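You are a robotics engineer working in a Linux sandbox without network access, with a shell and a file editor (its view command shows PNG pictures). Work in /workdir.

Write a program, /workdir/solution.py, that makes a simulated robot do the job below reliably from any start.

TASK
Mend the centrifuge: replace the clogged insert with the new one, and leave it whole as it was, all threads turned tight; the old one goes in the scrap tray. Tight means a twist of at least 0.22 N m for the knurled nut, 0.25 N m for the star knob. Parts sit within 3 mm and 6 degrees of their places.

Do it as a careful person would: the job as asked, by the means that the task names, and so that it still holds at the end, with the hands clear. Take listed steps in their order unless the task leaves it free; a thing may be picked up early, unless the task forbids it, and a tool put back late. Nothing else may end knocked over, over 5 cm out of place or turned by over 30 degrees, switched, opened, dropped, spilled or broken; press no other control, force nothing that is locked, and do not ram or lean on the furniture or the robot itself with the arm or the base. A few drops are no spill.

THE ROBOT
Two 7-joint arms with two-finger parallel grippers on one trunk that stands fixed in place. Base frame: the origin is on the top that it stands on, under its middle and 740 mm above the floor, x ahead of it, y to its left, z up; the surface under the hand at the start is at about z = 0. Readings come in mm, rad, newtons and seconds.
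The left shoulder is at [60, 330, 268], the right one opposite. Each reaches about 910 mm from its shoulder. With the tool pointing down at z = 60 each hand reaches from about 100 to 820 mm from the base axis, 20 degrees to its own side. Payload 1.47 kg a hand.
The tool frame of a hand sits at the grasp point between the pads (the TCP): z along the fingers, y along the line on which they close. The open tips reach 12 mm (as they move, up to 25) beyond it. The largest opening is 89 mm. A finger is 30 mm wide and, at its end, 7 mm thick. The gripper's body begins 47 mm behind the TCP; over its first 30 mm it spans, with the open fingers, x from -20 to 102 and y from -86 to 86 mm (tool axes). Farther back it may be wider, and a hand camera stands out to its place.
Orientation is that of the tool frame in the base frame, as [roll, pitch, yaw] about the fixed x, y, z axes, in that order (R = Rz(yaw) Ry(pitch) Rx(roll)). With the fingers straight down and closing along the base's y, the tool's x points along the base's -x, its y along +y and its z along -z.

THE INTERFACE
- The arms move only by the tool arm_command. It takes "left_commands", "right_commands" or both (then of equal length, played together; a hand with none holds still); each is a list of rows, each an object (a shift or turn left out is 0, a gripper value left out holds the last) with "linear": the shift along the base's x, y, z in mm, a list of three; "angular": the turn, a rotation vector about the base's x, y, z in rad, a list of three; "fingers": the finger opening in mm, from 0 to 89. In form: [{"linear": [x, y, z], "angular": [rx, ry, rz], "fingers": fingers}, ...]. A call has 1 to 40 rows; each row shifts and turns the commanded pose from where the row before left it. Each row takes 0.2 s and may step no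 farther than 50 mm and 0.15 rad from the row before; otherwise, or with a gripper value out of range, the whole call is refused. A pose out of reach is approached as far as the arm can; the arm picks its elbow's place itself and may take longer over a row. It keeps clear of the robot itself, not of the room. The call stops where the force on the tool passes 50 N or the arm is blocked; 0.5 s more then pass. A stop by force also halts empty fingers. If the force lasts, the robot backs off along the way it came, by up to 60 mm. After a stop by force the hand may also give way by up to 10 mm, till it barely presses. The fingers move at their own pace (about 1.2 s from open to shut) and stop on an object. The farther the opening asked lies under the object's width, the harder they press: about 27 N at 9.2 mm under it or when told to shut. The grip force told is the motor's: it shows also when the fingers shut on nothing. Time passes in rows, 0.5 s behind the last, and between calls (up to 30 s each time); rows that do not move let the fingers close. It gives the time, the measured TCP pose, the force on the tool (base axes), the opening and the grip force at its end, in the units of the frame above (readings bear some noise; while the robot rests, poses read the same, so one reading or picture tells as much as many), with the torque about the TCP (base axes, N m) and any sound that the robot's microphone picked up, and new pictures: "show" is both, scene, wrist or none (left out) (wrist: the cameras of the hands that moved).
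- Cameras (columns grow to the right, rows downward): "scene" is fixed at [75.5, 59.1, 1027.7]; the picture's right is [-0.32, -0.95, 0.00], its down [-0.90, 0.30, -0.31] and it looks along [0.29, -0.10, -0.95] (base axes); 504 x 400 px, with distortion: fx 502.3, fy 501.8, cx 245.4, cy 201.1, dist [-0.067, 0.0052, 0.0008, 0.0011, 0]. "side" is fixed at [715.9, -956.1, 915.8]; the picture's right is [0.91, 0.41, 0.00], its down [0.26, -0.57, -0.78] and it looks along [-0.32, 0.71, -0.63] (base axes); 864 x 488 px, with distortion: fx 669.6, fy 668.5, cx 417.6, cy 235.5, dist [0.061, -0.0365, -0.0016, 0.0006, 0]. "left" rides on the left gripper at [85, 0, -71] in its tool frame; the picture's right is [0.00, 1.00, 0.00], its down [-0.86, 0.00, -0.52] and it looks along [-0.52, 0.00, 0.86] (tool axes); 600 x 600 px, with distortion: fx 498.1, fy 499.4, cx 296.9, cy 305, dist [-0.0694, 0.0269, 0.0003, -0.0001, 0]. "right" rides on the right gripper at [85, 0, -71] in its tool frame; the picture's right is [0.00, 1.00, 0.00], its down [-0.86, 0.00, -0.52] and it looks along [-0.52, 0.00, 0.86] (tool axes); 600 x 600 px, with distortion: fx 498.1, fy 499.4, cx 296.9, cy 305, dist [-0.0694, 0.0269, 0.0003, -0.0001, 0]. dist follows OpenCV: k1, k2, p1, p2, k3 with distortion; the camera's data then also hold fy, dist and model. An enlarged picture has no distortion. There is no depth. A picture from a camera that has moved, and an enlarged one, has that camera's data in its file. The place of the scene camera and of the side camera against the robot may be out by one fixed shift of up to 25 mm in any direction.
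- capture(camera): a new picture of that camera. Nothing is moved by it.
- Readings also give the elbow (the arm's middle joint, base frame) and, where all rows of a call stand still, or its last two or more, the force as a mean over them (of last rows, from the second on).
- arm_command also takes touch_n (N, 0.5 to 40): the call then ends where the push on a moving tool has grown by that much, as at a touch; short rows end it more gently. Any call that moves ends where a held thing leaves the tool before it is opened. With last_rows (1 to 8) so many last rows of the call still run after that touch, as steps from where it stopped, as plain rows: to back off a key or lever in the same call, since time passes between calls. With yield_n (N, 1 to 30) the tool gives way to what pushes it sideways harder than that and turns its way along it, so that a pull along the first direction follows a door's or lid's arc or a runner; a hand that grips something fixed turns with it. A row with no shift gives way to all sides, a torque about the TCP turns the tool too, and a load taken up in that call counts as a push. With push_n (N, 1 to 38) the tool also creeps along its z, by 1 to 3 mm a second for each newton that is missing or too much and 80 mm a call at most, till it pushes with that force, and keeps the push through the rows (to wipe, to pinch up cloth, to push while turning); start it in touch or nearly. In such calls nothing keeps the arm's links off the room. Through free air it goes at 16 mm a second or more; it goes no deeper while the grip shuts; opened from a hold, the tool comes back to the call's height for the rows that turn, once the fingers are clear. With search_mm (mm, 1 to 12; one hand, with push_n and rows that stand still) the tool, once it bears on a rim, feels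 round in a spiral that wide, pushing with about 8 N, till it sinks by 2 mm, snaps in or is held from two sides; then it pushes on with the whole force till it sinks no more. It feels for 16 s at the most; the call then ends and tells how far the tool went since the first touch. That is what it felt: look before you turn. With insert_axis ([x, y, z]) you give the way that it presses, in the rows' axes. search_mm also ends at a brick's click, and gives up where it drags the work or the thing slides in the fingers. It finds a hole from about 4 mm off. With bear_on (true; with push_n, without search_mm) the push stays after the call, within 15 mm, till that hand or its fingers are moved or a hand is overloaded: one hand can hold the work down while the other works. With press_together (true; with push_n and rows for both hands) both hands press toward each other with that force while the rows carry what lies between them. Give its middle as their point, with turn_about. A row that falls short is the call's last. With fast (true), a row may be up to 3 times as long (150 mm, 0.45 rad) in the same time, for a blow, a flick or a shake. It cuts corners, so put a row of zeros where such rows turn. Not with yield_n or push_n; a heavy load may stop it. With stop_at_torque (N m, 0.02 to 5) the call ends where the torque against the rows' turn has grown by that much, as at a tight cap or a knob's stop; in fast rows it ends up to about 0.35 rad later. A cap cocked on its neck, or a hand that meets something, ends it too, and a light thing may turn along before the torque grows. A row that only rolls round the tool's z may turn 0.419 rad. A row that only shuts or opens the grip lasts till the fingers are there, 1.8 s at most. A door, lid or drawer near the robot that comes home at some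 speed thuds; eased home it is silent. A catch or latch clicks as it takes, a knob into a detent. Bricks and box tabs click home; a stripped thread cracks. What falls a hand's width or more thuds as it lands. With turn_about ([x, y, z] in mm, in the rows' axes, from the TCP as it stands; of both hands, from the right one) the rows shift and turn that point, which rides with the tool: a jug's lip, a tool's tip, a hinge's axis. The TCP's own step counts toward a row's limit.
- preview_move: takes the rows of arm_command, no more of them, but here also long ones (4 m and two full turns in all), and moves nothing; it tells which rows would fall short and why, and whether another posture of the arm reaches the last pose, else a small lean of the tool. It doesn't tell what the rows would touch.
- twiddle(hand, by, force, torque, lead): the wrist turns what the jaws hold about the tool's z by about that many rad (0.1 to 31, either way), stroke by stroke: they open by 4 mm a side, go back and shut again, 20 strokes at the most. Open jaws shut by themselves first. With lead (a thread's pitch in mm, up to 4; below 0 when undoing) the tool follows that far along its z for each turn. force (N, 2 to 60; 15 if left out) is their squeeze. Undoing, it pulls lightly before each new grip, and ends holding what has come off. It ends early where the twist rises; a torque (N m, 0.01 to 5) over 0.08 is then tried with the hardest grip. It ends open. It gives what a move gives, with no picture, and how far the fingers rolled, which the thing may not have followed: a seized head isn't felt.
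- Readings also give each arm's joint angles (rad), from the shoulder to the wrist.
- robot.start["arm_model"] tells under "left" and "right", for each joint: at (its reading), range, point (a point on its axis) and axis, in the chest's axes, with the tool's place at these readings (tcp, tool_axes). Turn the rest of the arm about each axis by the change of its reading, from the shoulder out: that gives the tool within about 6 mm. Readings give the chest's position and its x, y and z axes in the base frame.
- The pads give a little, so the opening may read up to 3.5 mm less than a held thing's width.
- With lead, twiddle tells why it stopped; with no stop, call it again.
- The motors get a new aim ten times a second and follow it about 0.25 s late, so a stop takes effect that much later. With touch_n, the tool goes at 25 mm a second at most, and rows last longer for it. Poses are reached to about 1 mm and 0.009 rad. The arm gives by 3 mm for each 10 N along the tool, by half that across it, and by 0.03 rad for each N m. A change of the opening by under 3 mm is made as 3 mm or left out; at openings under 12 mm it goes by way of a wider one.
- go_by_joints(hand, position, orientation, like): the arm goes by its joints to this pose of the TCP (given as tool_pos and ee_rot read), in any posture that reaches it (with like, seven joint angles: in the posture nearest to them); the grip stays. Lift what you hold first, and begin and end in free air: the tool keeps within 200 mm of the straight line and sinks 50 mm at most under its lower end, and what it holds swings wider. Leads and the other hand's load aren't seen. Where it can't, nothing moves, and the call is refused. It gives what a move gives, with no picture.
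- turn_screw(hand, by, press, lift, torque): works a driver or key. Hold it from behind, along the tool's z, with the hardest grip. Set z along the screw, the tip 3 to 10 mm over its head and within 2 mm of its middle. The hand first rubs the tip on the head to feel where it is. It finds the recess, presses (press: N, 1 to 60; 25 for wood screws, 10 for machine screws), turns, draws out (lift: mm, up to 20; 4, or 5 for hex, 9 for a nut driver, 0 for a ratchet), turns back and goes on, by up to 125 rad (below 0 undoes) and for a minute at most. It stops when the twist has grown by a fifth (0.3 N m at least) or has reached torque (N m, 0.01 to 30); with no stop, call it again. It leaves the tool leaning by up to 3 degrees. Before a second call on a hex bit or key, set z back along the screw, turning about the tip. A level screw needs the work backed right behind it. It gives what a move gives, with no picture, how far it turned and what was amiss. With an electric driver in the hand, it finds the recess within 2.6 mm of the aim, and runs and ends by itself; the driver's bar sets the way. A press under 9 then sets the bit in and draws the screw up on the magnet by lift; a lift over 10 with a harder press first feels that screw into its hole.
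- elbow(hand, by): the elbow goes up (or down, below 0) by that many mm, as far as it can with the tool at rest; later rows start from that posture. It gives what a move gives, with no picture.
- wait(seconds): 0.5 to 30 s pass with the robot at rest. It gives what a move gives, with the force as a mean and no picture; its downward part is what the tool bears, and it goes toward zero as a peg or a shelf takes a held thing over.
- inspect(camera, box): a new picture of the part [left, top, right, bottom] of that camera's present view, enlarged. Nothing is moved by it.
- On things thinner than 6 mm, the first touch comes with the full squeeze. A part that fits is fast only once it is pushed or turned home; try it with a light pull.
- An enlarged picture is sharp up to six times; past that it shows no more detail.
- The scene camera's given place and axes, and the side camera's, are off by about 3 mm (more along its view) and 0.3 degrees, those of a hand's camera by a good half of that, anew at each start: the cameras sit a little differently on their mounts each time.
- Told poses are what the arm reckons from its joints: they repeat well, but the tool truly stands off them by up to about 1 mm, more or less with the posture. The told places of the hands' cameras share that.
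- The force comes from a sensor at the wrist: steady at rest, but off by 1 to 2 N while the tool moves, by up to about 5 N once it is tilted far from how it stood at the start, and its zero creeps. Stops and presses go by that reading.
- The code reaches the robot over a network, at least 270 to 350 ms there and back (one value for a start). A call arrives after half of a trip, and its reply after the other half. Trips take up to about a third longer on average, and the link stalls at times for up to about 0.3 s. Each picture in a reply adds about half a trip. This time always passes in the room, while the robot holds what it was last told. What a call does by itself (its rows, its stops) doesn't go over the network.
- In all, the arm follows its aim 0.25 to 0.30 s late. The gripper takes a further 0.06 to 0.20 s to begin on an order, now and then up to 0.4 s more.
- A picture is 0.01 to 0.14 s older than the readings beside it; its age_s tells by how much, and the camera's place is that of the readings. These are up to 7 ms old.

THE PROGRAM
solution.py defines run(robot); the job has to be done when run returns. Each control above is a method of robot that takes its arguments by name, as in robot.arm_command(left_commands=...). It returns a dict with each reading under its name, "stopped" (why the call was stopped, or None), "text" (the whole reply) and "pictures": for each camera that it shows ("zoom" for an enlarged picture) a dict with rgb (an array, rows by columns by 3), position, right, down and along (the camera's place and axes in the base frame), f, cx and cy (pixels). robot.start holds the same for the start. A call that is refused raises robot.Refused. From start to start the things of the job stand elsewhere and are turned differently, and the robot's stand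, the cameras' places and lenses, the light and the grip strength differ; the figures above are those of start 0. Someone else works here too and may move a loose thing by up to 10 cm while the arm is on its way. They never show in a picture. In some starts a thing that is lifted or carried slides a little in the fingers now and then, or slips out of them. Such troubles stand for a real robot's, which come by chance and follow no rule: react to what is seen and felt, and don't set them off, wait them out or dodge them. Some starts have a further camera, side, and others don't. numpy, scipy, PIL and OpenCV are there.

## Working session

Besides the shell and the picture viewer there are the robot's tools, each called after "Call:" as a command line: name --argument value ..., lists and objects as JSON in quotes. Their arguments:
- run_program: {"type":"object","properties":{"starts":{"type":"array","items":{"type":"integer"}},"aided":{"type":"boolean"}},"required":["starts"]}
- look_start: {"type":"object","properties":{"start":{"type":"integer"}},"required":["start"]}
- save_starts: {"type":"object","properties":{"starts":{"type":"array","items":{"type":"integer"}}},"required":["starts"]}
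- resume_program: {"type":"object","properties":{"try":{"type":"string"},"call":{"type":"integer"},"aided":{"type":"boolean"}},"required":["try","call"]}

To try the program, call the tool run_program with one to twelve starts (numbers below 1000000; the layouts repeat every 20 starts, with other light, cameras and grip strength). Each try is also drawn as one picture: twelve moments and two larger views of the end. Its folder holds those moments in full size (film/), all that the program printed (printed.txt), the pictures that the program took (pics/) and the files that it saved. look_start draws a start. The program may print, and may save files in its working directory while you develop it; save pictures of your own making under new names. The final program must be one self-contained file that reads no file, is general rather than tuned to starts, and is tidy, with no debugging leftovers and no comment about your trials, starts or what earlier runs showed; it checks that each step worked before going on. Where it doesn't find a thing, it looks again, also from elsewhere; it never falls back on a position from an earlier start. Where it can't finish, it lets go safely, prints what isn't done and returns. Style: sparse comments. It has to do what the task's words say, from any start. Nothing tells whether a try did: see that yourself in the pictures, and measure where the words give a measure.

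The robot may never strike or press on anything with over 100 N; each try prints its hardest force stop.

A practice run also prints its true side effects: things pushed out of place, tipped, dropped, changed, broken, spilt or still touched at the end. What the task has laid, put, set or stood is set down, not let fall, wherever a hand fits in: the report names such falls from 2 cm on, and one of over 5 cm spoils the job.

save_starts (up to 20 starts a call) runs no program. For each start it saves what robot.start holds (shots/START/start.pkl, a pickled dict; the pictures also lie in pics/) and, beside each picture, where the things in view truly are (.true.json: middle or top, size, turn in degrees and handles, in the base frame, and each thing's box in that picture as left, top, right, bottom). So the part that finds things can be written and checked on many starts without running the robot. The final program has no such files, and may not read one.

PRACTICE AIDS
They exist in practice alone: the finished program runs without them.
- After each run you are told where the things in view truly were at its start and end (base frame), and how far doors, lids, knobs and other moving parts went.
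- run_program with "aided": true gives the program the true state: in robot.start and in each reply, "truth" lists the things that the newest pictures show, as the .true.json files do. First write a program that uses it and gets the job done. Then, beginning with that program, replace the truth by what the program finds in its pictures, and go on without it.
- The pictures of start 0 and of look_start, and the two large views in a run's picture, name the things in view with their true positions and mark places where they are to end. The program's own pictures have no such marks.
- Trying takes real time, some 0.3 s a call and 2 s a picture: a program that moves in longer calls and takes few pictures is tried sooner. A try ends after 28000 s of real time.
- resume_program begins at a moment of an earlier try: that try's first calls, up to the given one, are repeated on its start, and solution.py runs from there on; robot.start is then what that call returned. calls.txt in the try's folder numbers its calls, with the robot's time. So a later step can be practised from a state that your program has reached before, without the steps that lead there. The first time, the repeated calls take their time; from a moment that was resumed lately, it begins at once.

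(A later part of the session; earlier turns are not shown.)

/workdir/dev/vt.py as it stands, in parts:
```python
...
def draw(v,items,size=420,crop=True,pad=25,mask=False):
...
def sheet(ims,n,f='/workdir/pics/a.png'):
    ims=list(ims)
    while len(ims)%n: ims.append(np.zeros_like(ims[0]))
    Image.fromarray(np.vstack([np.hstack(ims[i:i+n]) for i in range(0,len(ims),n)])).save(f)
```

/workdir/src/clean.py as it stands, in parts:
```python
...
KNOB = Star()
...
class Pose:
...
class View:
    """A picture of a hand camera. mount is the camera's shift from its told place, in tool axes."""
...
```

```bash
cd /workdir; cut -c1-210 runs/012_start3/log.txt | sed -n 1,260p
```

```text
0 #0 > stow left
7 #2   l send<follow<travel 28 [206.8, 733.7, 419.0] q7 -103 F [0.2, -0.4, 0.0] Tz 0.0 w 88.7 0.0  
7 #2 < travel left 0.0 = 110.0
7 #2 > survey
13 #4   r send<follow<travel 24 [313.7, 197.5, 419.9] q7 -1 F [0.1, 0.5, 0.3] Tz -0.02 w 88.7 0.1  
13 #4 < travel right -31.0 = -115.7
14 #5   r send<rest<overlook 3 [313.9, 197.3, 420.0] q7 -1 F [0.0, 0.5, 0.5] Tz -0.02 w 88.7 0.0  
18 #8   r send<follow<travel 10 [355.3, -26.0, 419.6] q7 -4 F [-0.1, 0.7, 0.6] Tz -0.04 w 88.7 0.0  
18 #8 < travel right -31.0 = -134.1
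20 #9   r send<rest<overlook 3 [355.4, -25.6, 419.6] q7 -4 F [-0.1, 0.7, 0.5] Tz -0.04 w 88.7 0.1  
24 #12   r send<follow<travel 12 [394.9, -257.9, 419.7] q7 4 F [-0.5, 0.7, 0.3] Tz -0.07 w 88.7 0.1  
24 #12 < travel right -31.0 = -167.8
25 #13   r send<rest<overlook 3 [394.9, -257.7, 419.9] q7 4 F [-0.3, 0.8, 0.3] Tz -0.07 w 88.7 0.0  
30 #16   r send<follow<travel 12 [366.9, -465.6, 419.9] q7 14 F [-0.4, 0.9, 0.4] Tz -0.05 w 88.7 0.1  
30 #16 < travel right -31.0 = -203.8
31 #17   r send<rest<overlook 3 [367.1, -465.3, 420.0] q7 14 F [-0.6, 0.7, 0.2] Tz -0.03 w 88.7 0.0  
31 #18 < find_knob = P([219.69, 102.18, 169.0] y-30 l0 s0.73)
31 #18 < find_knob = P([219.69, 102.18, 169.0] y-30 l0 s0.73)
31 #18 < find_knob = P([220.36, 101.62, 169.0] y-31 l0 s0.69)
31 #18 < find_knob = P([188.78, -166.45, 169.0] y14 l0 s0.18)
31 #18 < find_knob = P([346.45, -712.03, 169.0] y9 l0 s0.00)
31 #18 < find_tray = P([169.46, -138.15, 0.0] y-14 l0 s0.97)
31 #18 < find_upright new insert = P([324.25, 174.42, 0.0] y0 l0 s0.98)
56 #20   r send<follow<travel 31 [218.9, 101.7, 252.0] q7 -1 F [0.2, 0.1, -0.1] Tz 0.0 w 72.1 0.0  
56 #20 < travel right 0.0 55 72 = -110.3
58 #21   r send<follow<go 2 [219.7, 102.6, 250.6] q7 -1 F [0.0, 0.1, 0.1] Tz 0.0 w 72.1 0.0  
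60 #22   r send<roll<survey 6 [220.1, 102.3, 250.4] q7 120 F [0.2, -0.1, -0.1] Tz 0.0 w 72.1 0.1  
61 #23   r send<rest<survey 3 [220.1, 102.3, 250.4] q7 119 F [-0.1, 0.0, -0.2] Tz -0.01 w 72.1 0.1  
64 #25   r send<roll<survey 6 [219.8, 102.6, 250.2] q7 -1 F [-0.1, 0.0, 0.1] Tz 0.0 w 72.1 0.0  
65 #26   r send<rest<survey 3 [219.8, 102.6, 250.2] q7 -0 F [-0.2, -0.2, -0.1] Tz 0.0 w 72.1 0.1  
68 #28   r send<roll<survey 6 [220.2, 102.4, 250.0] q7 -121 F [-0.1, 0.0, -0.2] Tz 0.0 w 72.1 0.1  
69 #29   r send<rest<survey 3 [220.1, 102.4, 249.9] q7 -121 F [-0.1, 0.0, 0.1] Tz 0.0 w 72.1 0.1  
69 #30 < calibrate P([219.69, 102.18, 169.0] y-30 l0 s0.73) = P([219.77, 100.35, 169.0] y-30 l0 s0.80)
69 #30 > plan
69 #30 > park star knob
69 #30 > take_off star knob
75 #32   r send<follow<travel 17 [220.0, 100.7, 226.6] q7 -1 F [-0.1, -0.1, 0.2] Tz 0.01 w 72.1 0.1  
75 #32 < travel right 0.0 24.0 72 = -110.4
76 #33   r send<follow<go 2 [220.0, 100.7, 226.6] q7 -1 F [0.0, -0.1, 0.1] Tz 0.0 w 72.1 0.0  
78 #34   r send<follow<go 2 [220.0, 100.7, 226.6] q7 -1 F [-0.1, -0.1, 0.3] Tz 0.01 w 72.1 0.2  
79 #35   r send<follow<go 2 [219.6, 99.9, 226.6] q7 -1 F [-0.2, 0.1, 0.1] Tz 0.0 w 72.1 0.0  
81 #36   r send<feel<take_off 2 [219.6, 99.8, 196.2] q7 -0 F [-0.2, 0.2, 0.2] Tz 0.0 w 72.1 0.0  
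82 #37   r send<follow<go 2 [220.1, 100.3, 195.9] q7 -0 F [-0.1, 0.0, 0.1] Tz -0.01 w 72.1 0.0  
84 #38   r send<follow<go 2 [220.1, 100.3, 195.9] q7 -0 F [0.0, 0.2, 0.1] Tz 0.0 w 72.1 0.0  
85 #39   r send<follow<go 2 [220.1, 100.3, 195.9] q7 -0 F [-0.1, 0.1, 0.0] Tz 0.0 w 72.1 0.0  
85 #40    sight KNOB P([220.1, 100.37, 169.2] y-30 l0 s0.72) d [0.33, 0.02, 0.2]
87 #41   r send<follow<go 2 [218.6, 100.1, 195.7] q7 -0 F [-0.2, -0.1, 0.0] Tz -0.01 w 72.1 0.0  
88 #42   r send<follow<go 2 [220.2, 100.4, 196.6] q7 -0 F [-0.1, 0.0, 0.2] Tz 0.0 w 72.1 0.0  
90 #43   r send<follow<go 2 [220.1, 100.3, 195.8] q7 -0 F [-0.2, -0.1, 0.0] Tz 0.0 w 72.1 0.1  
90 #43 > unscrew star knob
91 #44   r send<rest<unscrew 3 [220.1, 100.3, 195.9] q7 -0 F [-0.3, -0.2, 0.0] Tz -0.01 w 72.1 0.0  
93 #45   r send<roll<unscrew 5 [219.9, 100.2, 195.7] q7 100 F [-0.2, 0.0, 0.2] Tz 0.0 w 72.1 0.0  
96 #46   r send<fingers<close_on 1 [220.1, 100.6, 196.5] q7 100 F [-0.3, 0.0, 0.3] Tz -0.01 w 42.3 27.7  
99 #47   r send<roll<unscrew 11 [220.8, 100.7, 197.4] q7 -140 F [2.3, 2.9, -1.1] Tz -0.05 w 42.3 26.7  
100 #48   r send<fingers<release 1 [219.9, 100.0, 197.5] q7 -140 F [-0.1, 0.0, 0.1] Tz 0.0 w 71.6 0.1  
103 #49   r send<roll<unscrew 11 [219.5, 100.1, 197.1] q7 100 F [-0.4, 0.2, 0.1] Tz 0.0 w 71.6 0.0  
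106 #50   r send<fingers<close_on 1 [220.4, 100.4, 196.9] q7 99 F [1.5, 2.9, 0.1] Tz 0.0 w 42.3 27.5  
109 #51   r send<roll<unscrew 11 [220.5, 100.4, 198.0] q7 -141 F [-0.2, -0.2, 0.4] Tz 0.04 w 42.3 27.7  
110 #52   r send<fingers<release 1 [220.4, 100.4, 198.0] q7 -141 F [-0.3, -0.1, -0.1] Tz 0.0 w 71.6 0.1  
114 #53   r send<roll<unscrew 11 [220.1, 100.0, 197.9] q7 100 F [-0.4, -0.2, 0.1] Tz 0.02 w 71.6 0.1  
116 #54   r send<fingers<close_on 1 [220.3, 100.6, 198.0] q7 99 F [-0.1, 0.0, 0.3] Tz 0.04 w 42.3 27.7  
119 #55   r send<roll<unscrew 11 [220.6, 100.5, 199.1] q7 -141 F [2.0, 2.7, -0.8] Tz -0.03 w 42.3 27.1  
120 #56   r send<fingers<release 1 [220.0, 99.7, 198.9] q7 -141 F [-0.3, 0.0, 0.1] Tz -0.01 w 71.6 0.1  
124 #57   r send<roll<unscrew 11 [219.6, 100.0, 199.1] q7 99 F [-0.5, 0.0, 0.0] Tz 0.0 w 71.6 0.0  
126 #58   r send<fingers<close_on 1 [219.9, 100.7, 199.4] q7 99 F [-0.2, 0.2, 0.3] Tz 0.0 w 42.3 27.1  
129 #59   r send<roll<unscrew 11 [220.9, 100.8, 200.4] q7 -141 F [3.4, 1.4, -0.7] Tz -0.03 w 42.3 26.9  
131 #60   r send<fingers<release 1 [220.9, 100.8, 200.4] q7 -141 F [-0.3, 0.0, 0.1] Tz 0.0 w 71.6 0.1  
134 #61   r send<roll<unscrew 11 [219.4, 100.4, 200.0] q7 99 F [-0.2, -0.2, 0.1] Tz 0.0 w 71.6 0.1  
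137 #62   r send<fingers<close_on 1 [219.7, 100.9, 200.3] q7 99 F [-4.3, -1.5, 2.2] Tz 0.0 w 42.3 26.8  
140 #63   r send<roll<unscrew 11 [220.9, 101.0, 201.3] q7 -141 F [3.0, 1.6, -0.3] Tz -0.04 w 42.3 27.2  
141 #64   r send<fingers<release 1 [219.7, 100.6, 201.2] q7 -141 F [-0.2, 0.0, 0.2] Tz 0.0 w 71.6 0.1  
144 #65   r send<roll<unscrew 11 [219.8, 100.1, 201.7] q7 99 F [-0.4, 0.0, 0.0] Tz 0.0 w 71.6 0.1  
147 #66   r send<fingers<close_on 1 [220.3, 100.6, 201.7] q7 99 F [-0.3, 0.4, 0.6] Tz -0.01 w 42.3 26.9  
150 #67   r send<roll<unscrew 11 [220.6, 100.6, 202.8] q7 -142 F [1.8, 2.7, -0.9] Tz -0.04 w 42.3 27.6  
151 #68   r send<fingers<release 1 [219.7, 99.9, 202.8] q7 -141 F [-0.3, 0.0, 0.1] Tz 0.0 w 71.6 0.0  
155 #69   r send<roll<unscrew 11 [219.9, 100.1, 202.3] q7 99 F [-0.6, 0.1, 0.1] Tz 0.01 w 71.6 0.0  
157 #70   r send<fingers<close_on 1 [220.2, 100.5, 202.6] q7 99 F [-0.2, 0.4, 0.4] Tz 0.0 w 42.3 27.4  
160 #71   r send<roll<unscrew 11 [220.4, 100.6, 203.6] q7 -142 F [1.1, 3.2, -0.9] Tz -0.04 w 42.3 27.4  
162 #72   r send<is_threaded<g 4 [220.4, 100.6, 203.6] q7 -142 F [2.3, 6.3, -6.8] Tz -0.04 w 42.3 27.3  
163 #73   r send<is_threaded<g 1 [220.4, 100.6, 203.6] q7 -142 F [1.1, 3.3, -0.8] Tz -0.04 w 42.3 27.4  
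163 #73 < is_threaded -0.0 = True
164 #74   r send<fingers<release 1 [220.3, 99.6, 203.5] q7 -142 F [-0.5, 0.0, -0.1] Tz -0.01 w 71.6 0.0  
167 #75   r send<roll<unscrew 11 [220.0, 100.3, 203.8] q7 98 F [-0.4, 0.1, 0.0] Tz 0.01 w 71.6 0.1  
170 #76   r send<fingers<close_on 1 [220.2, 100.8, 203.9] q7 98 F [-0.5, 0.0, 0.3] Tz 0.0 w 42.3 27.0  
173 #77   r send<roll<unscrew 11 [220.9, 100.6, 205.2] q7 -142 F [2.5, 1.2, -0.5] Tz -0.04 w 42.3 26.8  
175 #78   r send<is_threaded<g 4 [220.9, 100.6, 205.2] q7 -142 F [2.3, 4.4, -4.8] Tz -0.03 w 42.3 27.3  
176 #79   r send<is_threaded<g 1 [220.9, 100.6, 205.2] q7 -142 F [2.6, 1.1, -0.6] Tz 0.0 w 42.3 27.7  
176 #79 < is_threaded -0.0 = True
177 #80   r send<fingers<release 1 [219.8, 100.2, 204.7] q7 -142 F [-0.4, 0.1, 0.0] Tz 0.0 w 71.6 0.1  
181 #81   r send<roll<unscrew 14 [219.5, 100.6, 204.3] q7 158 F [-0.6, 0.3, 0.2] Tz 0.01 w 71.6 0.0  
184 #82   r send<fingers<close_on 1 [220.4, 100.1, 204.3] q7 158 F [-0.4, 0.0, 0.2] Tz 0.01 w 42.3 27.3  
187 #83   r send<roll<unscrew 14 [219.8, 100.2, 205.8] q7 -142 F [0.0, 0.1, 0.0] Tz 0.0 w 42.3 27.4  
189 #84   r send<is_threaded<g 4 [219.8, 100.3, 208.4] q7 -142 F [-0.4, 0.1, -0.6] Tz 0.0 w 42.3 26.8  
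190 #85   r send<is_threaded<g 1 [219.6, 100.4, 206.0] q7 -142 F [-0.5, 0.3, -0.3] Tz 0.0 w 42.3 27.4  
190 #85 < is_threaded -0.0 = False
190 #86    sight_load KNOB P([219.24, 100.58, 179.24] y31 l1 s0.82) d [-0.74, 0.33, 0.04]
192 #87   r send<feel<take_off 1 [219.4, 100.2, 216.4] q7 -142 F [-0.3, 0.3, -0.2] Tz 0.0 w 42.3 27.5  
193 #88   r send<follow<go 2 [220.1, 99.9, 230.9] q7 -143 F [-0.7, 0.3, -0.6] Tz 0.0 w 42.3 27.3  
193 #89    sight_load KNOB P([219.21, 100.19, 204.52] y31 l0 s0.79) d [-0.53, 0.25, 0.38]
193 #89 > set_down right star knob
203 #91   r send<follow<travel 40 [474.8, -125.0, 72.3] q7 3 F [-0.7, 0.3, -0.4] Tz 0.0 w 42.3 27.3  
203 #91 < travel right 0.0 44.4 = -153.7
203 #92    sight_load KNOB P([473.71, -125.46, 45.39] y-154 l0 s0.71) d [-1.96, -0.1, -0.53]
208 #93   r send<feel<set_down 11 [475.2, -124.9, 27.3] q7 5 F [-0.7, 0.2, 0.4] Tz 0.0 w 42.3 27.3 stopped in row 10 (right hand): the force on the tool changed by as much as was asked; the 
210 #94   r send<fingers<release 1 [475.2, -124.8, 27.3] q7 5 F [-0.6, 0.1, 0.0] Tz 0.0 w 71.6 0.0  
210 #95    sight KNOB P([474.16, -125.57, 0.0] y-154 l0 s0.69) d [0.45, -0.11, 0.0]
212 #96   r send<follow<go 3 [474.8, -124.9, 62.5] q7 3 F [-0.7, 0.0, 0.1] Tz 0.0 w 71.6 0.1  
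212 #96 > install star knob
212 #96 > pick_up right star knob
214 #98   r send<follow<travel 2 [474.3, -125.6, 76.5] q7 3 F [-0.5, 0.2, 0.0] Tz 0.0 w 71.6 0.0  
214 #98 < travel right 0.0 50.0 72 = -153.7
215 #99   r send<feel<pick_up 1 [474.2, -125.4, 77.6] q7 3 F [-0.5, 0.4, 0.0] Tz 0.0 w 71.6 0.1  
215 #100    sight KNOB P([474.17, -125.51, 0.0] y-154 l0 s0.72) d [0.01, 0.06, 0.0]
216 #101   r send<roll<pick_up 1 [474.2, -125.5, 77.5] q7 3 F [-0.5, 0.5, 0.1] Tz 0.0 w 71.6 0.2  
219 #102   r send<feel<pick_up 3 [474.0, -126.0, 26.8] q7 5 F [-0.5, 0.3, 0.3] Tz 0.0 w 71.6 0.0  
219 #103    sight KNOB P([474.13, -125.6, 0.0] y-154 l0 s0.68) d [-0.04, -0.09, 0.0]
221 #104   r send<follow<go 2 [474.0, -126.0, 27.0] q7 5 F [-0.6, 0.4, 0.2] Tz 0.0 w 71.6 0.0  
223 #105   r send<follow<go 2 [474.5, -125.0, 26.7] q7 5 F [-0.6, 0.4, 0.1] Tz 0.01 w 71.6 0.0  
224 #106   r send<follow<go 2 [473.8, -126.0, 26.9] q7 5 F [-0.5, 0.1, 0.0] Tz 0.0 w 71.6 0.0  
226 #107   r send<fingers<close_on 1 [473.7, -125.9, 27.3] q7 5 F [-0.5, 0.4, 0.1] Tz 0.01 w 42.3 27.5  
228 #108   r send<follow<go 3 [473.7, -125.6, 46.8] q7 4 F [-0.5, 0.0, -0.4] Tz -0.01 w 42.3 27.1  
228 #108 < pick_up = True
228 #108 > put_on star knob
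233 #110   r send<follow<travel 19 [219.7, 99.9, 232.2] q7 -1 F [-0.5, 0.3, -0.6] Tz 0.0 w 42.3 27.3  
233 #110 < travel right 0.0 36.0 None = -110.4
234 #111   r send<follow<go 2 [220.0, 100.8, 227.6] q7 -1 F [-0.6, 0.3, -0.2] Tz 0.0 w 42.3 27.3  
235 #112   r send<follow<go 2 [219.4, 99.8, 227.2] q7 -1 F [-0.6, 0.0, -0.4] Tz 0.0 w 42.3 26.9  
237 #113   r send<follow<go 2 [219.4, 99.8, 227.2] q7 -1 F [-0.5, 0.3, -0.3] Tz 0.0 w 42.3 27.1  
237 #114    sight_load KNOB P([219.28, 100.69, 200.62] y-111 l1 s0.83) d [-0.24, 0.5, 0.73]
239 #115   r send<follow<go 2 [220.2, 99.3, 227.0] q7 -1 F [-0.5, 0.3, -0.5] Tz 0.0 w 42.3 26.7  
240 #116   r send<follow<go 2 [220.1, 99.3, 226.9] q7 -1 F [-0.4, 0.3, -0.5] Tz 0.0 w 42.3 27.5  
241 #117   r send<follow<go 2 [219.3, 99.9, 225.6] q7 -1 F [-0.7, 0.2, -0.4] Tz 0.0 w 42.3 27.0  
245 #118   r send<feel<put_on 13 [220.1, 99.4, 205.1] q7 -0 F [-0.2, -0.1, 0.4] Tz -0.01 w 42.3 27.2 stopped in row 13 (right hand): the force on the tool changed by as much as was asked; the 
245 #118 > start_thread star knob
246 #119   r send<follow<go 2 [219.6, 99.7, 206.9] q7 -1 F [0.4, -0.8, -0.7] Tz 0.01 w 42.3 26.5  
248 #120   r send<rest<start_thread 3 [219.7, 99.7, 206.9] q7 -1 F [-0.3, 0.2, -0.4] Tz 0.01 w 42.3 27.4  
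250 #121   r send<roll<start_thread 6 [220.9, 100.4, 207.8] q7 -120 F [3.0, 1.9, -1.8] Tz -0.01 w 42.3 27.3  
251 #122   r send<feel<start_thread 6 [221.3, 100.6, 205.3] q7 -120 F [2.9, 1.0, -0.8] Tz 0.01 w 42.3 27.7 stopped in row 4 (right hand): the force on the tool changed by as much as was asked; the  
257 #123   r send<roll<start_thread 21 [219.5, 101.5, 204.1] q7 120 F [-0.4, 2.8, 3.4] Tz 0.04 w 42.3 27.5  
258 #124   r send<start_thread<g 1 [219.5, 101.5, 204.1] q7 120 F [-0.1, 4.6, -0.1] Tz -0.02 w 42.3 27.0  
260 #125   r send<is_threaded<g 4 [219.5, 101.5, 204.1] q7 120 F [1.0, 7.0, -4.8] Tz -0.01 w 42.3 26.8  
261 #126   r send<is_threaded<g 1 [219.6, 101.5, 204.1] q7 120 F [0.2, 5.0, -0.4] Tz -0.01 w 42.3 27.2  
261 #126 < is_threaded 0.4 = True
261 #126 > screw_down star knob
263 #127   r send<fingers<release 1 [219.6, 101.5, 204.1] q7 121 F [-0.5, 0.4, -0.2] Tz 0.0 w 71.6 0.2  
266 #128   r send<roll<screw_down 11 [219.5, 100.0, 203.4] q7 -119 F [-0.5, 0.4, 0.0] Tz 0.0 w 71.6 0.0  
268 #129   r send<rest<screw_down 3 [219.2, 100.0, 203.3] q7 -119 F [-0.5, 0.3, -0.1] Tz 0.0 w 71.6 0.0  
268 #130    sight KNOB P([219.11, 100.6, 178.06] y129 l1 s0.85) d [-1.19, -0.66, 0.54]
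270 #131   r send<follow<go 2 [220.8, 100.5, 205.4] q7 -119 F [-0.4, 0.5, -0.1] Tz 0.01 w 71.6 0.0  
271 #132   r send<follow<go 2 [219.4, 100.2, 205.2] q7 -119 F [-0.4, 0.4, 0.0] Tz 0.0 w 71.6 0.0  
272 #133   r send<follow<go 2 [219.4, 100.2, 205.2] q7 -119 F [-0.6, 0.4, -0.1] Tz 0.0 w 71.6 0.1  
274 #134   r send<roll<screw_down 1 [219.4, 100.2, 205.2] q7 -120 F [-0.4, 0.4, -0.1] Tz 0.0 w 71.6 0.0  
275 #135   r send<rest<screw_down 3 [219.4, 100.2, 205.2] q7 -120 F [-0.5, 0.5, 0.1] Tz 0.01 w 71.6 0.0  
277 #136   r send<fingers<close_on 1 [219.4, 100.4, 205.3] q7 -120 F [-0.5, 0.1, 0.1] Tz 0.0 w 42.3 27.2  
281 #137   r send<roll<screw_down 11 [221.0, 99.5, 204.3] q7 120 F [2.5, -2.1, 1.2] Tz 0.02 w 42.3 27.8  
283 #138   r send<fingers<release 1 [219.4, 100.0, 203.6] q7 120 F [-0.5, 0.5, 0.2] Tz 0.0 w 71.6 0.1  
286 #139   r send<roll<screw_down 11 [219.2, 100.3, 203.3] q7 -120 F [-0.6, 0.4, 0.2] Tz 0.0 w 71.6 0.0  
287 #140   r send<rest<screw_down 3 [219.3, 100.3, 203.3] q7 -119 F [-0.5, 0.4, 0.0] Tz 0.01 w 71.6 0.0  
287 #141    sight KNOB P([219.2, 100.02, 177.16] y-112 l1 s0.83) d [-1.7, 0.14, 0.1]
289 #142   r send<follow<go 2 [220.1, 99.6, 204.5] q7 -120 F [-0.6, 0.3, 0.1] Tz 0.0 w 71.6 0.0  
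290 #143   r send<follow<go 2 [219.9, 101.5, 204.6] q7 -119 F [-0.5, 0.2, 0.0] Tz 0.0 w 71.6 0.0  
292 #144   r send<follow<go 2 [220.2, 99.6, 204.5] q7 -120 F [-0.6, 0.3, 0.2] Tz 0.01 w 71.6 0.0  
293 #145   r send<roll<screw_down 1 [220.1, 99.7, 204.4] q7 -119 F [-0.7, 0.2, 0.0] Tz 0.0 w 71.6 0.1  
294 #146   r send<rest<screw_down 3 [220.1, 99.7, 204.4] q7 -119 F [-0.5, 0.5, -0.2] Tz 0.0 w 71.6 0.0  
297 #147   r send<fingers<close_on 1 [220.0, 100.2, 204.4] q7 -119 F [0.9, 3.7, -0.1] Tz 0.0 w 42.3 27.6  
300 #148   r send<roll<screw_down 11 [220.7, 100.2, 203.6] q7 122 F [2.2, 1.6, 1.9] Tz 0.03 w 42.3 27.4  
302 #149   r send<fingers<release 1 [220.1, 99.4, 202.5] q7 122 F [-0.6, 0.3, 0.1] Tz 0.0 w 72.1 0.1  
305 #150   r send<roll<screw_down 11 [219.9, 99.6, 203.0] q7 -118 F [-0.5, 0.2, -0.2] Tz 0.0 w 72.1 0.1  
306 #151   r send<rest<screw_down 3 [219.8, 99.8, 202.9] q7 -118 F [-0.5, 0.4, -0.3] Tz 0.0 w 72.1 0.1  
306 #152    sight KNOB P([220.24, 100.49, 175.39] y7 l1 s0.82) d [-0.5, 0.45, -0.97]
308 #153   r send<follow<go 2 [219.8, 99.8, 203.0] q7 -118 F [-0.5, 0.4, -0.1] Tz 0.0 w 72.1 0.1  
309 #154   r send<follow<go 2 [219.3, 101.1, 201.7] q7 -118 F [-0.7, 0.3, -0.1] Tz 0.0 w 72.1 0.1  
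311 #155   r send<follow<go 2 [219.8, 99.9, 201.8] q7 -118 F [-0.6, 0.4, -0.2] Tz 0.0 w 72.1 0.1  
312 #156   r send<roll<screw_down 1 [219.8, 99.9, 201.7] q7 -118 F [-0.7, 0.3, -0.1] Tz 0.0 w 72.1 0.1  
313 #157   r send<rest<screw_down 3 [219.8, 99.9, 201.7] q7 -118 F [-0.9, 0.3, -0.1] Tz 0.0 w 72.1 0.1  
316 #158   r send<fingers<close_on 1 [220.0, 100.2, 202.8] q7 -118 F [-0.8, 0.5, 0.2] Tz -0.01 w 42.3 27.8  
319 #159   r send<roll<screw_down 11 [220.7, 100.2, 202.0] q7 122 F [-0.7, 0.0, 3.3] Tz 0.04 w 42.3 26.7  
321 #160   r send<fingers<release 1 [220.6, 99.9, 201.6] q7 122 F [-0.6, 0.4, -0.3] Tz 0.01 w 71.6 0.0  
324 #161   r send<roll<screw_down 11 [220.2, 99.9, 201.3] q7 -118 F [-0.5, 0.1, -0.3] Tz 0.0 w 71.6 0.1  
326 #162   r send<rest<screw_down 3 [220.2, 99.8, 201.5] q7 -118 F [-0.5, 0.3, -0.2] Tz 0.0 w 71.6 0.1  
326 #163    sight KNOB P([219.0, 100.16, 175.17] y128 l1 s0.86) d [-1.65, 0.19, 0.58]
328 #164   r send<follow<go 2 [219.3, 100.6, 202.4] q7 -117 F [-0.7, 0.3, -0.1] Tz -0.01 w 71.6 0.1  
329 #165   r send<follow<go 2 [220.1, 99.8, 201.4] q7 -118 F [-0.5, 0.2, -0.3] Tz -0.01 w 71.6 0.1  
330 #166   r send<follow<go 2 [219.8, 101.2, 202.5] q7 -117 F [-0.7, 0.3, -0.3] Tz 0.0 w 71.6 0.1  
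331 #167   r send<roll<screw_down 1 [219.9, 101.1, 202.5] q7 -119 F [-0.6, 0.3, 0.0] Tz 0.0 w 71.6 0.1  
333 #168   r send<rest<screw_down 3 [219.9, 101.1, 202.5] q7 -119 F [-0.6, 0.2, -0.2] Tz -0.01 w 71.6 0.1  
335 #169   r send<fingers<close_on 1 [220.2, 100.7, 202.6] q7 -119 F [-0.5, 0.1, -0.1] Tz -0.01 w 42.3 27.3  
339 #170   r send<roll<screw_down 11 [220.6, 100.2, 201.6] q7 121 F [1.5, -1.1, -0.3] Tz 0.04 w 42.3 27.2  
341 #171   r send<fingers<release 1 [220.0, 100.5, 201.5] q7 121 F [-0.7, 0.1, -0.2] Tz 0.0 w 72.1 0.0  
344 #172   r send<roll<screw_down 11 [219.9, 100.7, 201.6] q7 -119 F [-0.6, 0.2, -0.3] Tz 0.0 w 72.1 0.0  
345 #173   r send<rest<screw_down 3 [220.0, 100.7, 201.8] q7 -119 F [-0.6, 0.2, -0.1] Tz 0.0 w 72.1 0.1  
345 #174    sight KNOB P([219.06, 100.28, 174.07] y-113 l1 s0.81) d [-1.99, 0.28, -0.1]
347 #175   r send<follow<go 2 [219.6, 99.9, 200.7] q7 -119 F [-0.4, 0.5, -0.2] Tz 0.0 w 72.1 0.1  
349 #176   r send<follow<go 2 [220.0, 100.7, 201.4] q7 -119 F [-0.5, 0.4, -0.1] Tz 0.0 w 72.1 0.0  
350 #177   r send<follow<go 2 [220.0, 100.7, 201.4] q7 -119 F [-0.6, 0.1, -0.2] Tz 0.0 w 72.1 0.1  
351 #178   r send<roll<screw_down 1 [220.0, 100.7, 201.3] q7 -118 F [-0.5, 0.3, -0.2] Tz 0.0 w 72.1 0.0  
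352 #179   r send<rest<screw_down 3 [220.0, 100.7, 201.3] q7 -118 F [-0.5, 0.2, -0.3] Tz -0.01 w 72.1 0.1  
355 #180   r send<fingers<close_on 1 [220.0, 100.5, 201.4] q7 -118 F [-0.4, 0.2, -0.2] Tz 0.01 w 42.8 27.0  
358 #181   r send<roll<screw_down 11 [220.7, 100.2, 200.5] q7 123 F [0.9, -1.1, 3.1] Tz 0.04 w 42.8 27.9  
360 #182   r send<fingers<release 1 [219.8, 100.7, 199.3] q7 123 F [-0.6, 0.2, -0.1] Tz 0.0 w 72.1 0.1  
363 #183   r send<roll<screw_down 11 [219.6, 100.4, 200.3] q7 -117 F [-0.7, 0.2, -0.1] Tz 0.0 w 72.1 0.1  
364 #184   r send<rest<screw_down 3 [219.9, 100.3, 200.3] q7 -117 F [-0.5, 0.2, -0.2] Tz 0.0 w 72.1 0.1  
364 #185    sight KNOB P([220.31, 100.58, 172.09] y8 l1 s0.83) d [-0.63, 0.45, -1.07]
366 #186   r send<follow<go 2 [219.7, 100.0, 199.1] q7 -117 F [-0.6, 0.3, -0.3] Tz 0.0 w 72.1 0.0  
368 #187   r send<follow<go 2 [219.7, 100.0, 199.1] q7 -117 F [-0.5, 0.4, -0.3] Tz 0.0 w 72.1 0.0  
369 #188   r send<follow<go 2 [220.2, 100.9, 199.0] q7 -116 F [-0.6, 0.0, -0.2] Tz 0.0 w 72.1 0.2  
370 #189   r send<roll<screw_down 1 [220.2, 100.9, 199.1] q7 -119 F [-0.5, 0.3, -0.2] Tz 0.0 w 72.1 0.0  
372 #190   r send<rest<screw_down 3 [220.2, 100.9, 199.1] q7 -119 F [-0.6, 0.0, -0.2] Tz 0.0 w 72.1 0.0  
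374 #191   r send<fingers<close_on 1 [220.4, 100.5, 199.1] q7 -118 F [1.3, -1.5, 0.1] Tz 0.01 w 42.3 27.2  
378 #192   r send<roll<screw_down 11 [220.5, 100.4, 198.2] q7 121 F [1.1, -2.9, 2.4] Tz 0.02 w 42.3 27.1  
380 #193   r send<fingers<release 1 [220.5, 100.4, 198.2] q7 121 F [-0.5, 0.3, -0.1] Tz 0.0 w 71.6 0.1  
383 #194   r send<roll<screw_down 11 [219.9, 100.5, 197.7] q7 -119 F [-0.5, 0.7, -0.1] Tz -0.01 w 71.6 0.0  
385 #195   r send<rest<screw_down 3 [219.9, 100.6, 197.8] q7 -119 F [-0.5, 0.2, -0.4] Tz -0.01 w 71.6 0.0  
385 #196    sight KNOB P([218.75, 100.67, 172.13] y129 l1 s0.83) d [-2.13, 0.65, 0.94]
387 #197   r send<follow<go 2 [219.9, 100.5, 198.8] q7 -119 F [-0.6, 0.1, -0.4] Tz 0.0 w 71.6 0.1  
388 #198   r send<follow<go 2 [219.9, 100.5, 198.7] q7 -119 F [-0.4, 0.4, -0.2] Tz -0.01 w 71.6 0.0  
389 #199   r send<follow<go 2 [219.9, 100.6, 199.8] q7 -119 F [-0.3, 0.4, -0.2] Tz 0.0 w 71.6 0.1  
390 #200   r send<roll<screw_down 1 [219.9, 100.5, 199.7] q7 -119 F [-0.5, 0.4, 0.0] Tz 0.0 w 71.6 0.1  
392 #201   r send<rest<screw_down 3 [219.8, 100.6, 199.7] q7 -119 F [-0.5, 0.4, -0.1] Tz 0.0 w 71.6 0.0  
394 #202   r send<fingers<close_on 1 [219.9, 100.4, 199.7] q7 -119 F [-0.3, 0.3, -0.2] Tz -0.01 w 42.3 27.4  
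397 #203   r send<roll<screw_down 11 [220.7, 100.0, 198.9] q7 121 F [2.6, 2.0, -0.2] Tz -0.01 w 42.3 27.3  
399 #204   r send<fingers<release 1 [219.2, 99.7, 198.6] q7 121 F [-0.4, 0.3, 0.0] Tz 0.0 w 72.1 0.0  
402 #205   r send<roll<screw_down 11 [220.0, 100.2, 198.3] q7 -119 F [-0.7, 0.3, 0.0] Tz -0.01 w 72.1 0.0  
403 #206   r send<rest<screw_down 3 [220.1, 100.1, 198.2] q7 -119 F [-0.5, 0.2, 0.1] Tz -0.01 w 72.1 0.1  
403 #207    sight KNOB P([218.65, 100.04, 171.25] y-113 l1 s0.81) d [-2.12, 0.08, -0.08]
405 #208   r send<follow<go 2 [219.3, 100.7, 198.4] q7 -119 F [-0.5, 0.2, 0.2] Tz 0.0 w 72.1 0.1  
406 #209   r send<follow<go 2 [220.0, 100.3, 198.2] q7 -119 F [-0.7, 0.4, 0.1] Tz 0.0 w 72.1 0.0  
408 #210   r send<roll<screw_down 1 [219.9, 100.3, 198.1] q7 -118 F [-0.4, 0.4, 0.0] Tz -0.01 w 72.1 0.0  
409 #211   r send<rest<screw_down 3 [219.9, 100.3, 198.1] q7 -118 F [-0.4, 0.3, 0.0] Tz 0.0 w 72.1 0.0  
411 #212   r send<fingers<close_on 1 [219.9, 100.6, 198.3] q7 -118 F [1.0, 2.9, 0.0] Tz 0.03 w 42.8 27.5  
420 #213   r send<roll<screw_down 40 [220.6, 100.7, 197.7] q7 40 F [2.0, 5.8, -0.2] Tz 0.04 w 42.8 27.1  
426 #214   r send<roll<screw_down 21 [220.6, 100.3, 197.4] q7 122 F [2.1, 4.7, 0.0] Tz 0.02 w 42.8 26.8  
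428 #215   r send<fingers<release 1 [220.6, 100.3, 197.4] q7 122 F [-0.3, 0.1, 0.1] Tz 0.0 w 72.1 0.1  
431 #216   r send<roll<screw_down 11 [219.8, 99.7, 198.1] q7 -118 F [-0.4, 0.2, 0.0] Tz 0.0 w 72.1 0.1  
432 #217   r send<rest<screw_down 3 [219.9, 99.6, 198.1] q7 -118 F [-0.5, 0.2, -0.1] Tz 0.0 w 72.1 0.0  
432 #218    sight KNOB P([219.96, 100.53, 169.08] y8 l1 s0.81) d [-0.85, 0.2, -1.27]
434 #219   r send<follow<go 2 [219.6, 101.0, 196.2] q7 -118 F [-0.2, 0.1, 0.2] Tz 0.0 w 72.1 0.2  
436 #220   r send<follow<go 2 [219.9, 99.5, 196.4] q7 -118 F [-0.4, 0.2, 0.1] Tz 0.0 w 72.1 0.1  
437 #221   r send<follow<go 2 [219.4, 101.0, 196.2] q7 -118 F [-0.3, 0.2, 0.1] Tz 0.0 w 72.1 0.0  
438 #222   r send<roll<screw_down 1 [219.3, 101.1, 196.2] q7 -118 F [-0.4, 0.0, 0.2] Tz 0.0 w 72.1 0.1  
439 #223   r send<rest<screw_down 3 [219.4, 101.1, 196.2] q7 -118 F [-0.3, 0.2, 0.1] Tz 0.0 w 72.1 0.0  
442 #224   r send<fingers<close_on 1 [219.6, 100.3, 196.1] q7 -118 F [-0.4, 0.1, 0.2] Tz 0.03 w 42.3 27.9  
444 #225   r send<roll<screw_down 40 [219.6, 100.5, 196.0] q7 -102 F [-0.6, 0.2, 0.4] Tz -0.05 w 42.3 27.2 stopped in row 6 (right hand): the torque grew by the amount asked; the commanded pose is  
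445 #226   r send<rest<screw_down 3 [219.6, 100.5, 196.0] q7 -102 F [-0.7, 0.2, 0.3] Tz -0.06 w 42.3 27.0  
446 #227   r send<roll<screw_down 1 [219.6, 100.5, 196.0] q7 -100 F [-0.2, 0.0, 0.1] Tz 0.09 w 42.3 27.5  
448 #228   r send<rest<screw_down 3 [219.6, 100.5, 196.0] q7 -100 F [-0.3, 0.2, 0.2] Tz 0.05 w 42.3 27.3  
449 #229   r send<roll<screw_down 1 [219.6, 100.5, 196.0] q7 -98 F [-0.2, -0.2, 0.2] Tz 0.1 w 42.3 28.2  
450 #230   r send<rest<screw_down 3 [219.6, 100.5, 196.0] q7 -98 F [-0.2, 0.2, 0.1] Tz 0.04 w 42.3 27.6  
452 #231   r send<roll<screw_down 1 [219.6, 100.6, 196.0] q7 -96 F [0.0, -0.1, 0.2] Tz 0.07 w 42.3 27.6  
453 #232   r send<rest<screw_down 3 [219.6, 100.6, 196.0] q7 -96 F [-0.3, 0.1, 0.2] Tz 0.02 w 42.3 27.9  
454 #233   r send<roll<screw_down 1 [219.6, 100.6, 196.0] q7 -94 F [0.2, 0.3, 0.0] Tz -0.11 w 42.3 27.2  
456 #234   r send<rest<screw_down 3 [219.6, 100.6, 196.0] q7 -94 F [-0.5, 0.4, 0.1] Tz 0.1 w 42.3 27.6  
457 #235   r send<roll<screw_down 1 [219.6, 100.6, 196.0] q7 -93 F [-1.2, 0.3, 1.1] Tz 0.35 w 42.3 27.7  
458 #236   r send<rest<screw_down 3 [219.6, 100.6, 196.0] q7 -92 F [0.1, 0.0, 0.5] Tz 0.07 w 42.3 27.1  
459 #237   r send<roll<screw_down 1 [219.6, 100.6, 196.0] q7 -91 F [0.5, -0.3, 0.5] Tz 0.27 w 42.3 27.6  
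461 #238   r send<rest<screw_down 3 [219.6, 100.6, 196.0] q7 -90 F [-1.1, 0.2, 0.7] Tz 0.17 w 42.3 27.4  
462 #239   r send<roll<screw_down 1 [219.6, 100.7, 195.9] q7 -89 F [0.5, 2.1, 0.1] Tz 0.48 w 42.3 27.1  
463 #240   r send<rest<screw_down 3 [219.6, 100.7, 195.7] q7 -89 F [1.7, 4.4, 0.1] Tz 0.24 w 42.3 27.9  
464 #241   r send<roll<screw_down 1 [219.6, 100.8, 195.4] q7 -87 F [3.5, 5.2, -0.9] Tz 0.38 w 42.8 27.4  
466 #242   r send<rest<screw_down 3 [219.6, 100.8, 195.4] q7 -87 F [-2.4, -3.4, 0.4] Tz 0.38 w 42.8 28.3  
```

```bash
cd /workdir; grep -n -E "sight|find_|> |!" runs/012_start0/log.txt | cut -c1-170 | sed -n 12,60p; ls runs/012_start0/pics | grep png | tr '\n' ' '; head -5 runs/012_start0/calls.txt
```

```text
36:69 #30 > take_off star knob
46:85 #40    sight KNOB P([370.33, -48.91, 169.73] y-30 l0 s0.75) d [0.28, 0.76, 0.73]
50:90 #43 > unscrew star knob
103:202 #92    sight_load KNOB P([369.03, -48.74, 180.48] y-149 l0 s0.74) d [-0.91, 1.16, 1.69]
106:205 #95    sight_load KNOB P([368.56, -48.81, 204.89] y-149 l0 s0.72) d [0.02, 0.03, -0.39]
107:205 #95 > set_down right star knob
110:212 #98    sight_load KNOB P([226.34, 76.67, 70.85] y99 l0 s0.81) d [-0.6, 0.39, -1.25]
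113:219 #101    sight KNOB P([225.8, 76.21, 0.0] y98 l0 s0.60) d [-0.54, -0.46, 0.0]
115:222 #102 > install star knob
116:222 #102 > pick_up right star knob
120:225 #106    sight KNOB P([225.5, 76.02, -0.0] y98 l0 s0.66) d [-0.3, -0.19, -0.0]
126:233 #112    sight KNOB P([224.87, 76.26, -0.0] y99 l0 s0.54) d [-0.63, 0.24, 0.0]
127:233 #112 ! pick_up the star knob is not where it was
128:233 #112 ! install the star knob is not where it was
129:233 #112 > recover star knob
135:243 #118 < find_tray = None
136:243 #118 < find_upright star knob = None
140:248 #122 < find_upright star knob = None
144:254 #126 < find_upright star knob = None
148:260 #130 < find_upright star knob = None
152:267 #134 < find_upright star knob = None
156:276 #138 < find_upright star knob = None
160:283 #142 < find_upright star knob = None
164:289 #146 < find_upright star knob = None
168:296 #150 < find_upright star knob = None
172:306 #154 < find_upright star knob = None
177:320 #159 < find_upright star knob = None
178:320 #159 ! recover the star knob is lost
000_left.png 000_right.png 000_scene.png 000_side.png 008_right.png 013_right.png 018_right.png 023_right.png 031_right.png 035_right.png 039_right.png 051_right.png 117_right.png 121_right.png 124_right.png 128_right.png 133_right.png 140_right.png 147_right.png 151_right.png 155_right.png 160_right.png 164_right.png 169_right.png 173_right.png 177_right.png 182_right.png 187_right.png 192_right.png 1 0.2 s preview_move
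2 8.3 s arm_command
3 8.6 s preview_move
4 15.1 s arm_command
5 16.6 s arm_command
```

```bash
cd /workdir; cat >> dev/vt.py <<'E'
import pickle,os
def runviews(run):
    """views of a debug run, keyed by log number"""
    d=pickle.load(open(f'/workdir/runs/{run}/dump.pkl','rb'))
    files=[f for f in sorted(glob.glob(f'/workdir/runs/{run}/pics/*.png'),key=lambda f:int(os.path.basename(f).split('_')[0])) if not os.path.basename(f).startswith('000')]
    out={}
    k=0
    for r in d['views']:
        while k<len(files):
            j=json.load(open(files[k][:-4]+'.json')); k+=1
            if np.abs(np.array(j['position'])-r['told']).max()<0.06: break
        else: break
        r['file']=files[k-1]; r['json']=j; out[r['n']]=r
    return d,out
def load(r,mount=None):
    j=dict(r['json']); j['rgb']=np.array(Image.open(r['file']).convert('RGB'))
    v=View(j,r['tcp'],r['tool'],r['opening'],r['mount'] if mount is None else mount); v.name=r['file'].replace('/workdir/runs/','').replace('/pics','')[:-10]+'#%d'%r['n']; v.rec=r
    return v
E
cat > dev/t10.py <<'E'
from vt import *
d,R=runviews('012_start0')
ims=[]
for n in (40,101,106,112):
    v=load(R[n]); f=R[n]['fits'][-1]; p=Pose(f[5],f[6])
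    ims.append(draw(v,[(KNOB,p)],400)); 
for n in (101,106,112):
    v=load(R[n]); f=R[n]['fits'][-1]; p=Pose(f[5],f[6]); a=draw(v,[],400); ims.append(a)
ims.append(draw(load(R[118]),[],400))
sheet(ims,4)
E
cd dev && python3 t10.py
```

```text
(no output)
```

View /workdir/pics/a.png

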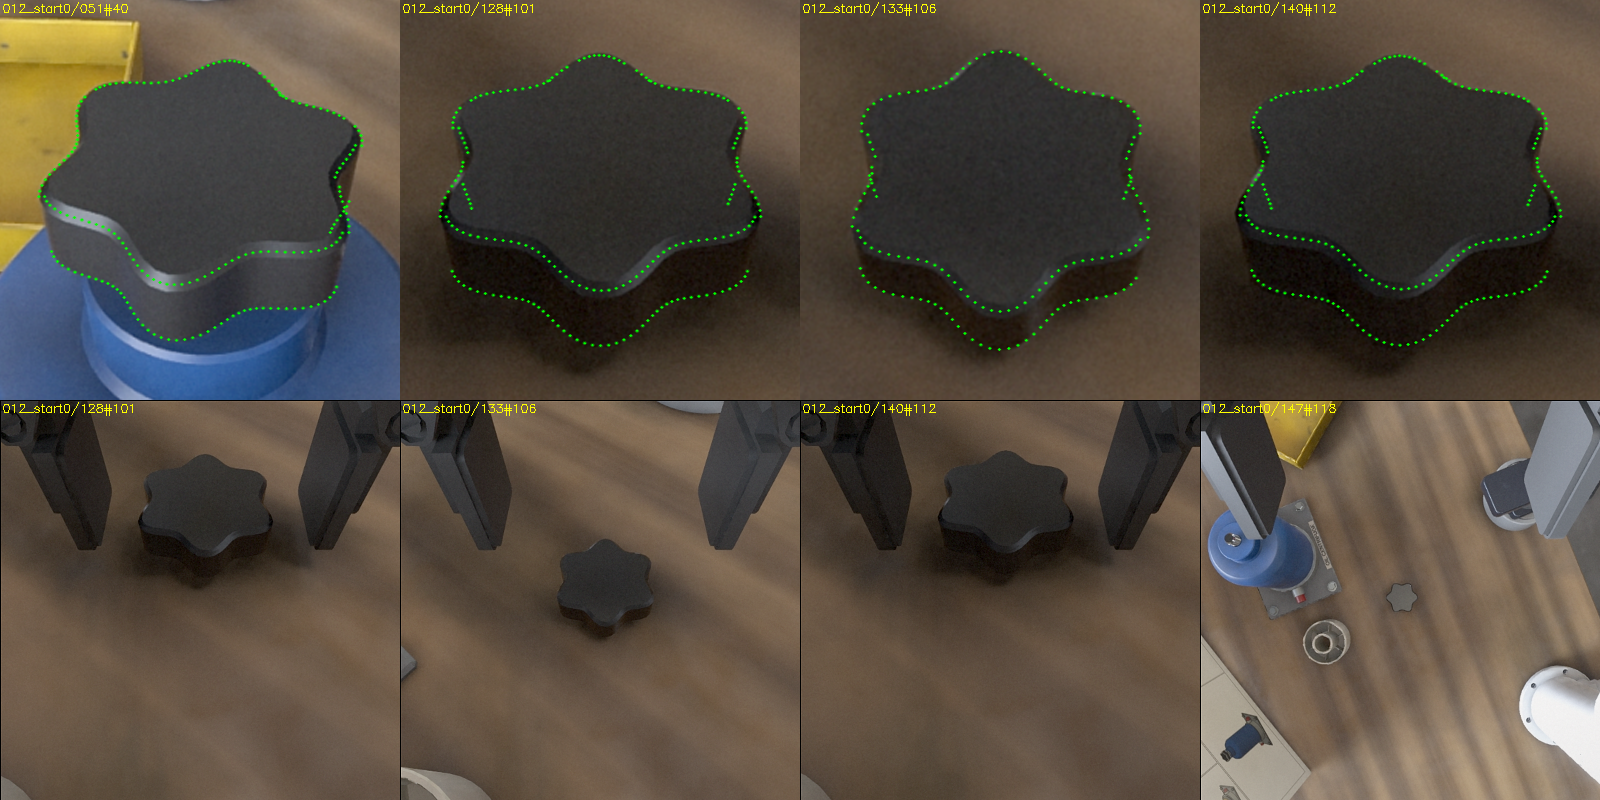

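```bash
cd /workdir; grep -rl "left the tool" runs/*/ 2>/dev/null | head; grep -rh "left the tool" runs/*/*.txt | cut -c1-300 | head; grep -h "torque grew" runs/012_start3/log.txt | head -1; cat runs/012_start3/calls.txt | sed -n 1,12p; grep -n -E "is_threaded|feel<take|!" runs/012_start12/log.txt | cut -c1-200
```

```text
runs/011_start2/printed.txt
runs/011_start8/printed.txt
grip2 90.9 [176.0, 161.6, 61.1] az-109 F [-0.5, -0.4, 1.2] Tz 0.0 w 47.2 25.0 stopped in row 1 (right hand): the held thing left the tool; the commanded 
! 99.0 [269.4, -14.3, 260.6] az-102 F [0.1, 0.1, -0.1] Tz 0.0 w 6.7 1.0 stopped in row 4 (right hand): the held thing left the tool; the commanded 
444 #225   r send<roll<screw_down 40 [219.6, 100.5, 196.0] q7 -102 F [-0.6, 0.2, 0.4] Tz -0.05 w 42.3 27.2 stopped in row 6 (right hand): the torque grew by the amount asked; the commanded pose is  
1 0.3 s preview_move
2 6.8 s arm_command
3 7.2 s preview_move
4 12.9 s arm_command
5 14.3 s arm_command
6 14.7 s capture
7 15.2 s preview_move
8 18.1 s arm_command
9 19.5 s arm_command
10 19.9 s capture
11 20.4 s preview_move
12 23.6 s arm_command
41:84 #35   r send<feel<take_off 2 [270.4, -149.4, 196.5] q7 -20 F [0.0, 0.0, 0.1] Tz 0.01 w 72.1 0.0  
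86:188 #79   r send<is_threaded<g 4 [270.3, -150.1, 206.1] q7 -115 F [0.9, -2.5, -2.4] Tz -0.01 w 42.3 27.0  
87:189 #80   r send<is_threaded<g 1 [270.3, -150.1, 206.1] q7 -115 F [-0.9, -4.2, 2.0] Tz -0.02 w 42.3 27.4  
88:189 #80 < is_threaded 0.2 = False
90:191 #82   r send<feel<take_off 1 [270.3, -150.1, 206.1] q7 -115 F [-0.6, -0.5, 0.2] Tz 0.03 w 42.3 26.6 stopped in row 1 (right hand): the force on the tool changed by as much as was asked; the  
91:191 #82 ! take_off the star knob does not come off
92:191 #82 ! park the star knob does not come off
95:193 #83 ! recover the hand is caught
```

```bash
cd /workdir; cut -c1-200 runs/011_start2/printed.txt | tail -22; echo; cut -c1-200 runs/011_start8/printed.txt | tail -22
```

```text
    ['stops so far: 4, the hardest at 85 N']
   T new insert ([358.0, -53.0, 27.0], 5.0, 0, [0.0, 54.0])
! 109.0 [366.2, -43.4, 104.4] az-90 F [-0.4, -0.6, 0.1] Tz 0.01 w 88.8 0.0 
    ['stops so far: 4, the hardest at 85 N']
! 110.9 [366.0, -42.9, 42.5] az-90 F [0.0, -0.5, -0.1] Tz 0.01 w 88.8 0.0 
    ['stops so far: 4, the hardest at 85 N']
grip3 113.1 [366.3, -42.9, 42.8] az-90 F [-0.4, -0.7, 2.6] Tz 0.02 w 64.9 25.2 
    ['stops so far: 4, the hardest at 85 N']
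   T new insert ([365.0, -54.0, 27.0], 4.0, 0, [0.0, 54.0])
! 115.6 [366.5, -44.0, 264.2] az-90 F [0.3, -0.6, 0.0] Tz 0.0 w 64.9 25.7 
    ['stops so far: 4, the hardest at 85 N']
   T new insert ([366.0, -54.0, 248.0], 4.0, 0, [221.0, 275.0])
! 118.3 [224.1, 138.5, 264.4] az-109 F [-0.2, 0.0, 0.2] Tz 0.0 w 64.9 26.2 
    ['stops so far: 4, the hardest at 85 N']
   T new insert ([220.0, 128.0, 248.0], -15.0, 0, [221.0, 276.0])
! 120.7 [224.5, 138.3, 105.2] az-109 F [-2.5, -0.3, 1.1] Tz -0.04 w 64.9 25.5 stopped in row 5 (right hand): the force on the tool passed its limit at 50
    ['stops so far: 5, the hardest at 85 N']
   T new insert ([220.0, 128.0, 90.0], -15.0, 1, [62.0, 117.0])
! 122.5 [225.4, 139.0, 105.6] az-109 F [-0.7, -0.7, 1.2] Tz -0.02 w 64.9 25.5 stopped in row 2 (right hand): the force on the tool changed by as much as 
    ['stops so far: 5, the hardest at 85 N']
! 126.0 [225.2, 138.3, 259.8] az-109 F [-0.2, -0.6, 0.2] Tz 0.0 w 88.8 0.1 
    ['stops so far: 5, the hardest at 85 N']

    ['stops so far: 1, the hardest at 52 N']
   T new insert ([237.0, 57.0, 27.0], -7.0, 0, [0.0, 54.0])
! 113.8 [341.0, -157.5, 121.3] az-90 F [0.8, -2.2, 0.6] Tz -0.09 w 88.8 0.0 stopped in row 5 (right hand): the force on the tool passed its limit at 50
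    ['stops so far: 2, the hardest at 52 N']
! 115.2 [340.3, -153.8, 120.1] az-90 F [1.0, -1.4, -0.4] Tz -0.07 w 88.8 0.0 stopped in row 3 (right hand): the force on the tool passed its limit at 70
    ['stops so far: 3, the hardest at 70 N']
grip3 117.5 [340.5, -156.9, 119.8] az-90 F [1.3, -10.4, 1.7] Tz -0.19 w 0.0 22.1 
    ['stops so far: 3, the hardest at 70 N']
   T new insert ([237.0, 57.0, 27.0], -7.0, 0, [0.0, 54.0])
! 119.3 [330.4, -149.6, 125.0] az-90 F [-2.4, -3.3, 2.7] Tz -0.01 w 0.0 0.1 stopped in row 3 (right hand): the force on the tool passed its limit at 50
    ['stops so far: 4, the hardest at 70 N']
   T new insert ([237.0, 57.0, 27.0], -7.0, 0, [0.0, 54.0])
! 121.2 [311.3, -134.2, 127.6] az-102 F [0.2, -0.8, -0.6] Tz -0.05 w 0.0 0.1 stopped in row 3 (right hand): the force on the tool passed its limit at 50
    ['stops so far: 5, the hardest at 70 N']
   T new insert ([237.0, 57.0, 27.0], -7.0, 0, [0.0, 54.0])
! 123.0 [312.1, -132.0, 123.5] az-102 F [-0.8, 0.3, 0.9] Tz 0.01 w 0.0 0.0 stopped in row 2 (right hand): the force on the tool passed its limit at 50
    ['stops so far: 6, the hardest at 70 N']
   T new insert ([237.0, 57.0, 27.0], -7.0, 0, [0.0, 54.0])
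! 124.8 [312.3, -131.9, 123.6] az-102 F [-0.5, -0.1, 0.8] Tz -0.01 w 0.0 0.1 stopped in row 1 (right hand): the force on the tool changed by as much as 
    ['stops so far: 6, the hardest at 70 N']
! 128.6 [253.1, -51.9, 172.2] az-102 F [0.2, 0.3, 0.0] Tz -0.01 w 40.3 0.0 
    ['stops so far: 7, the hardest at 70 N']
```

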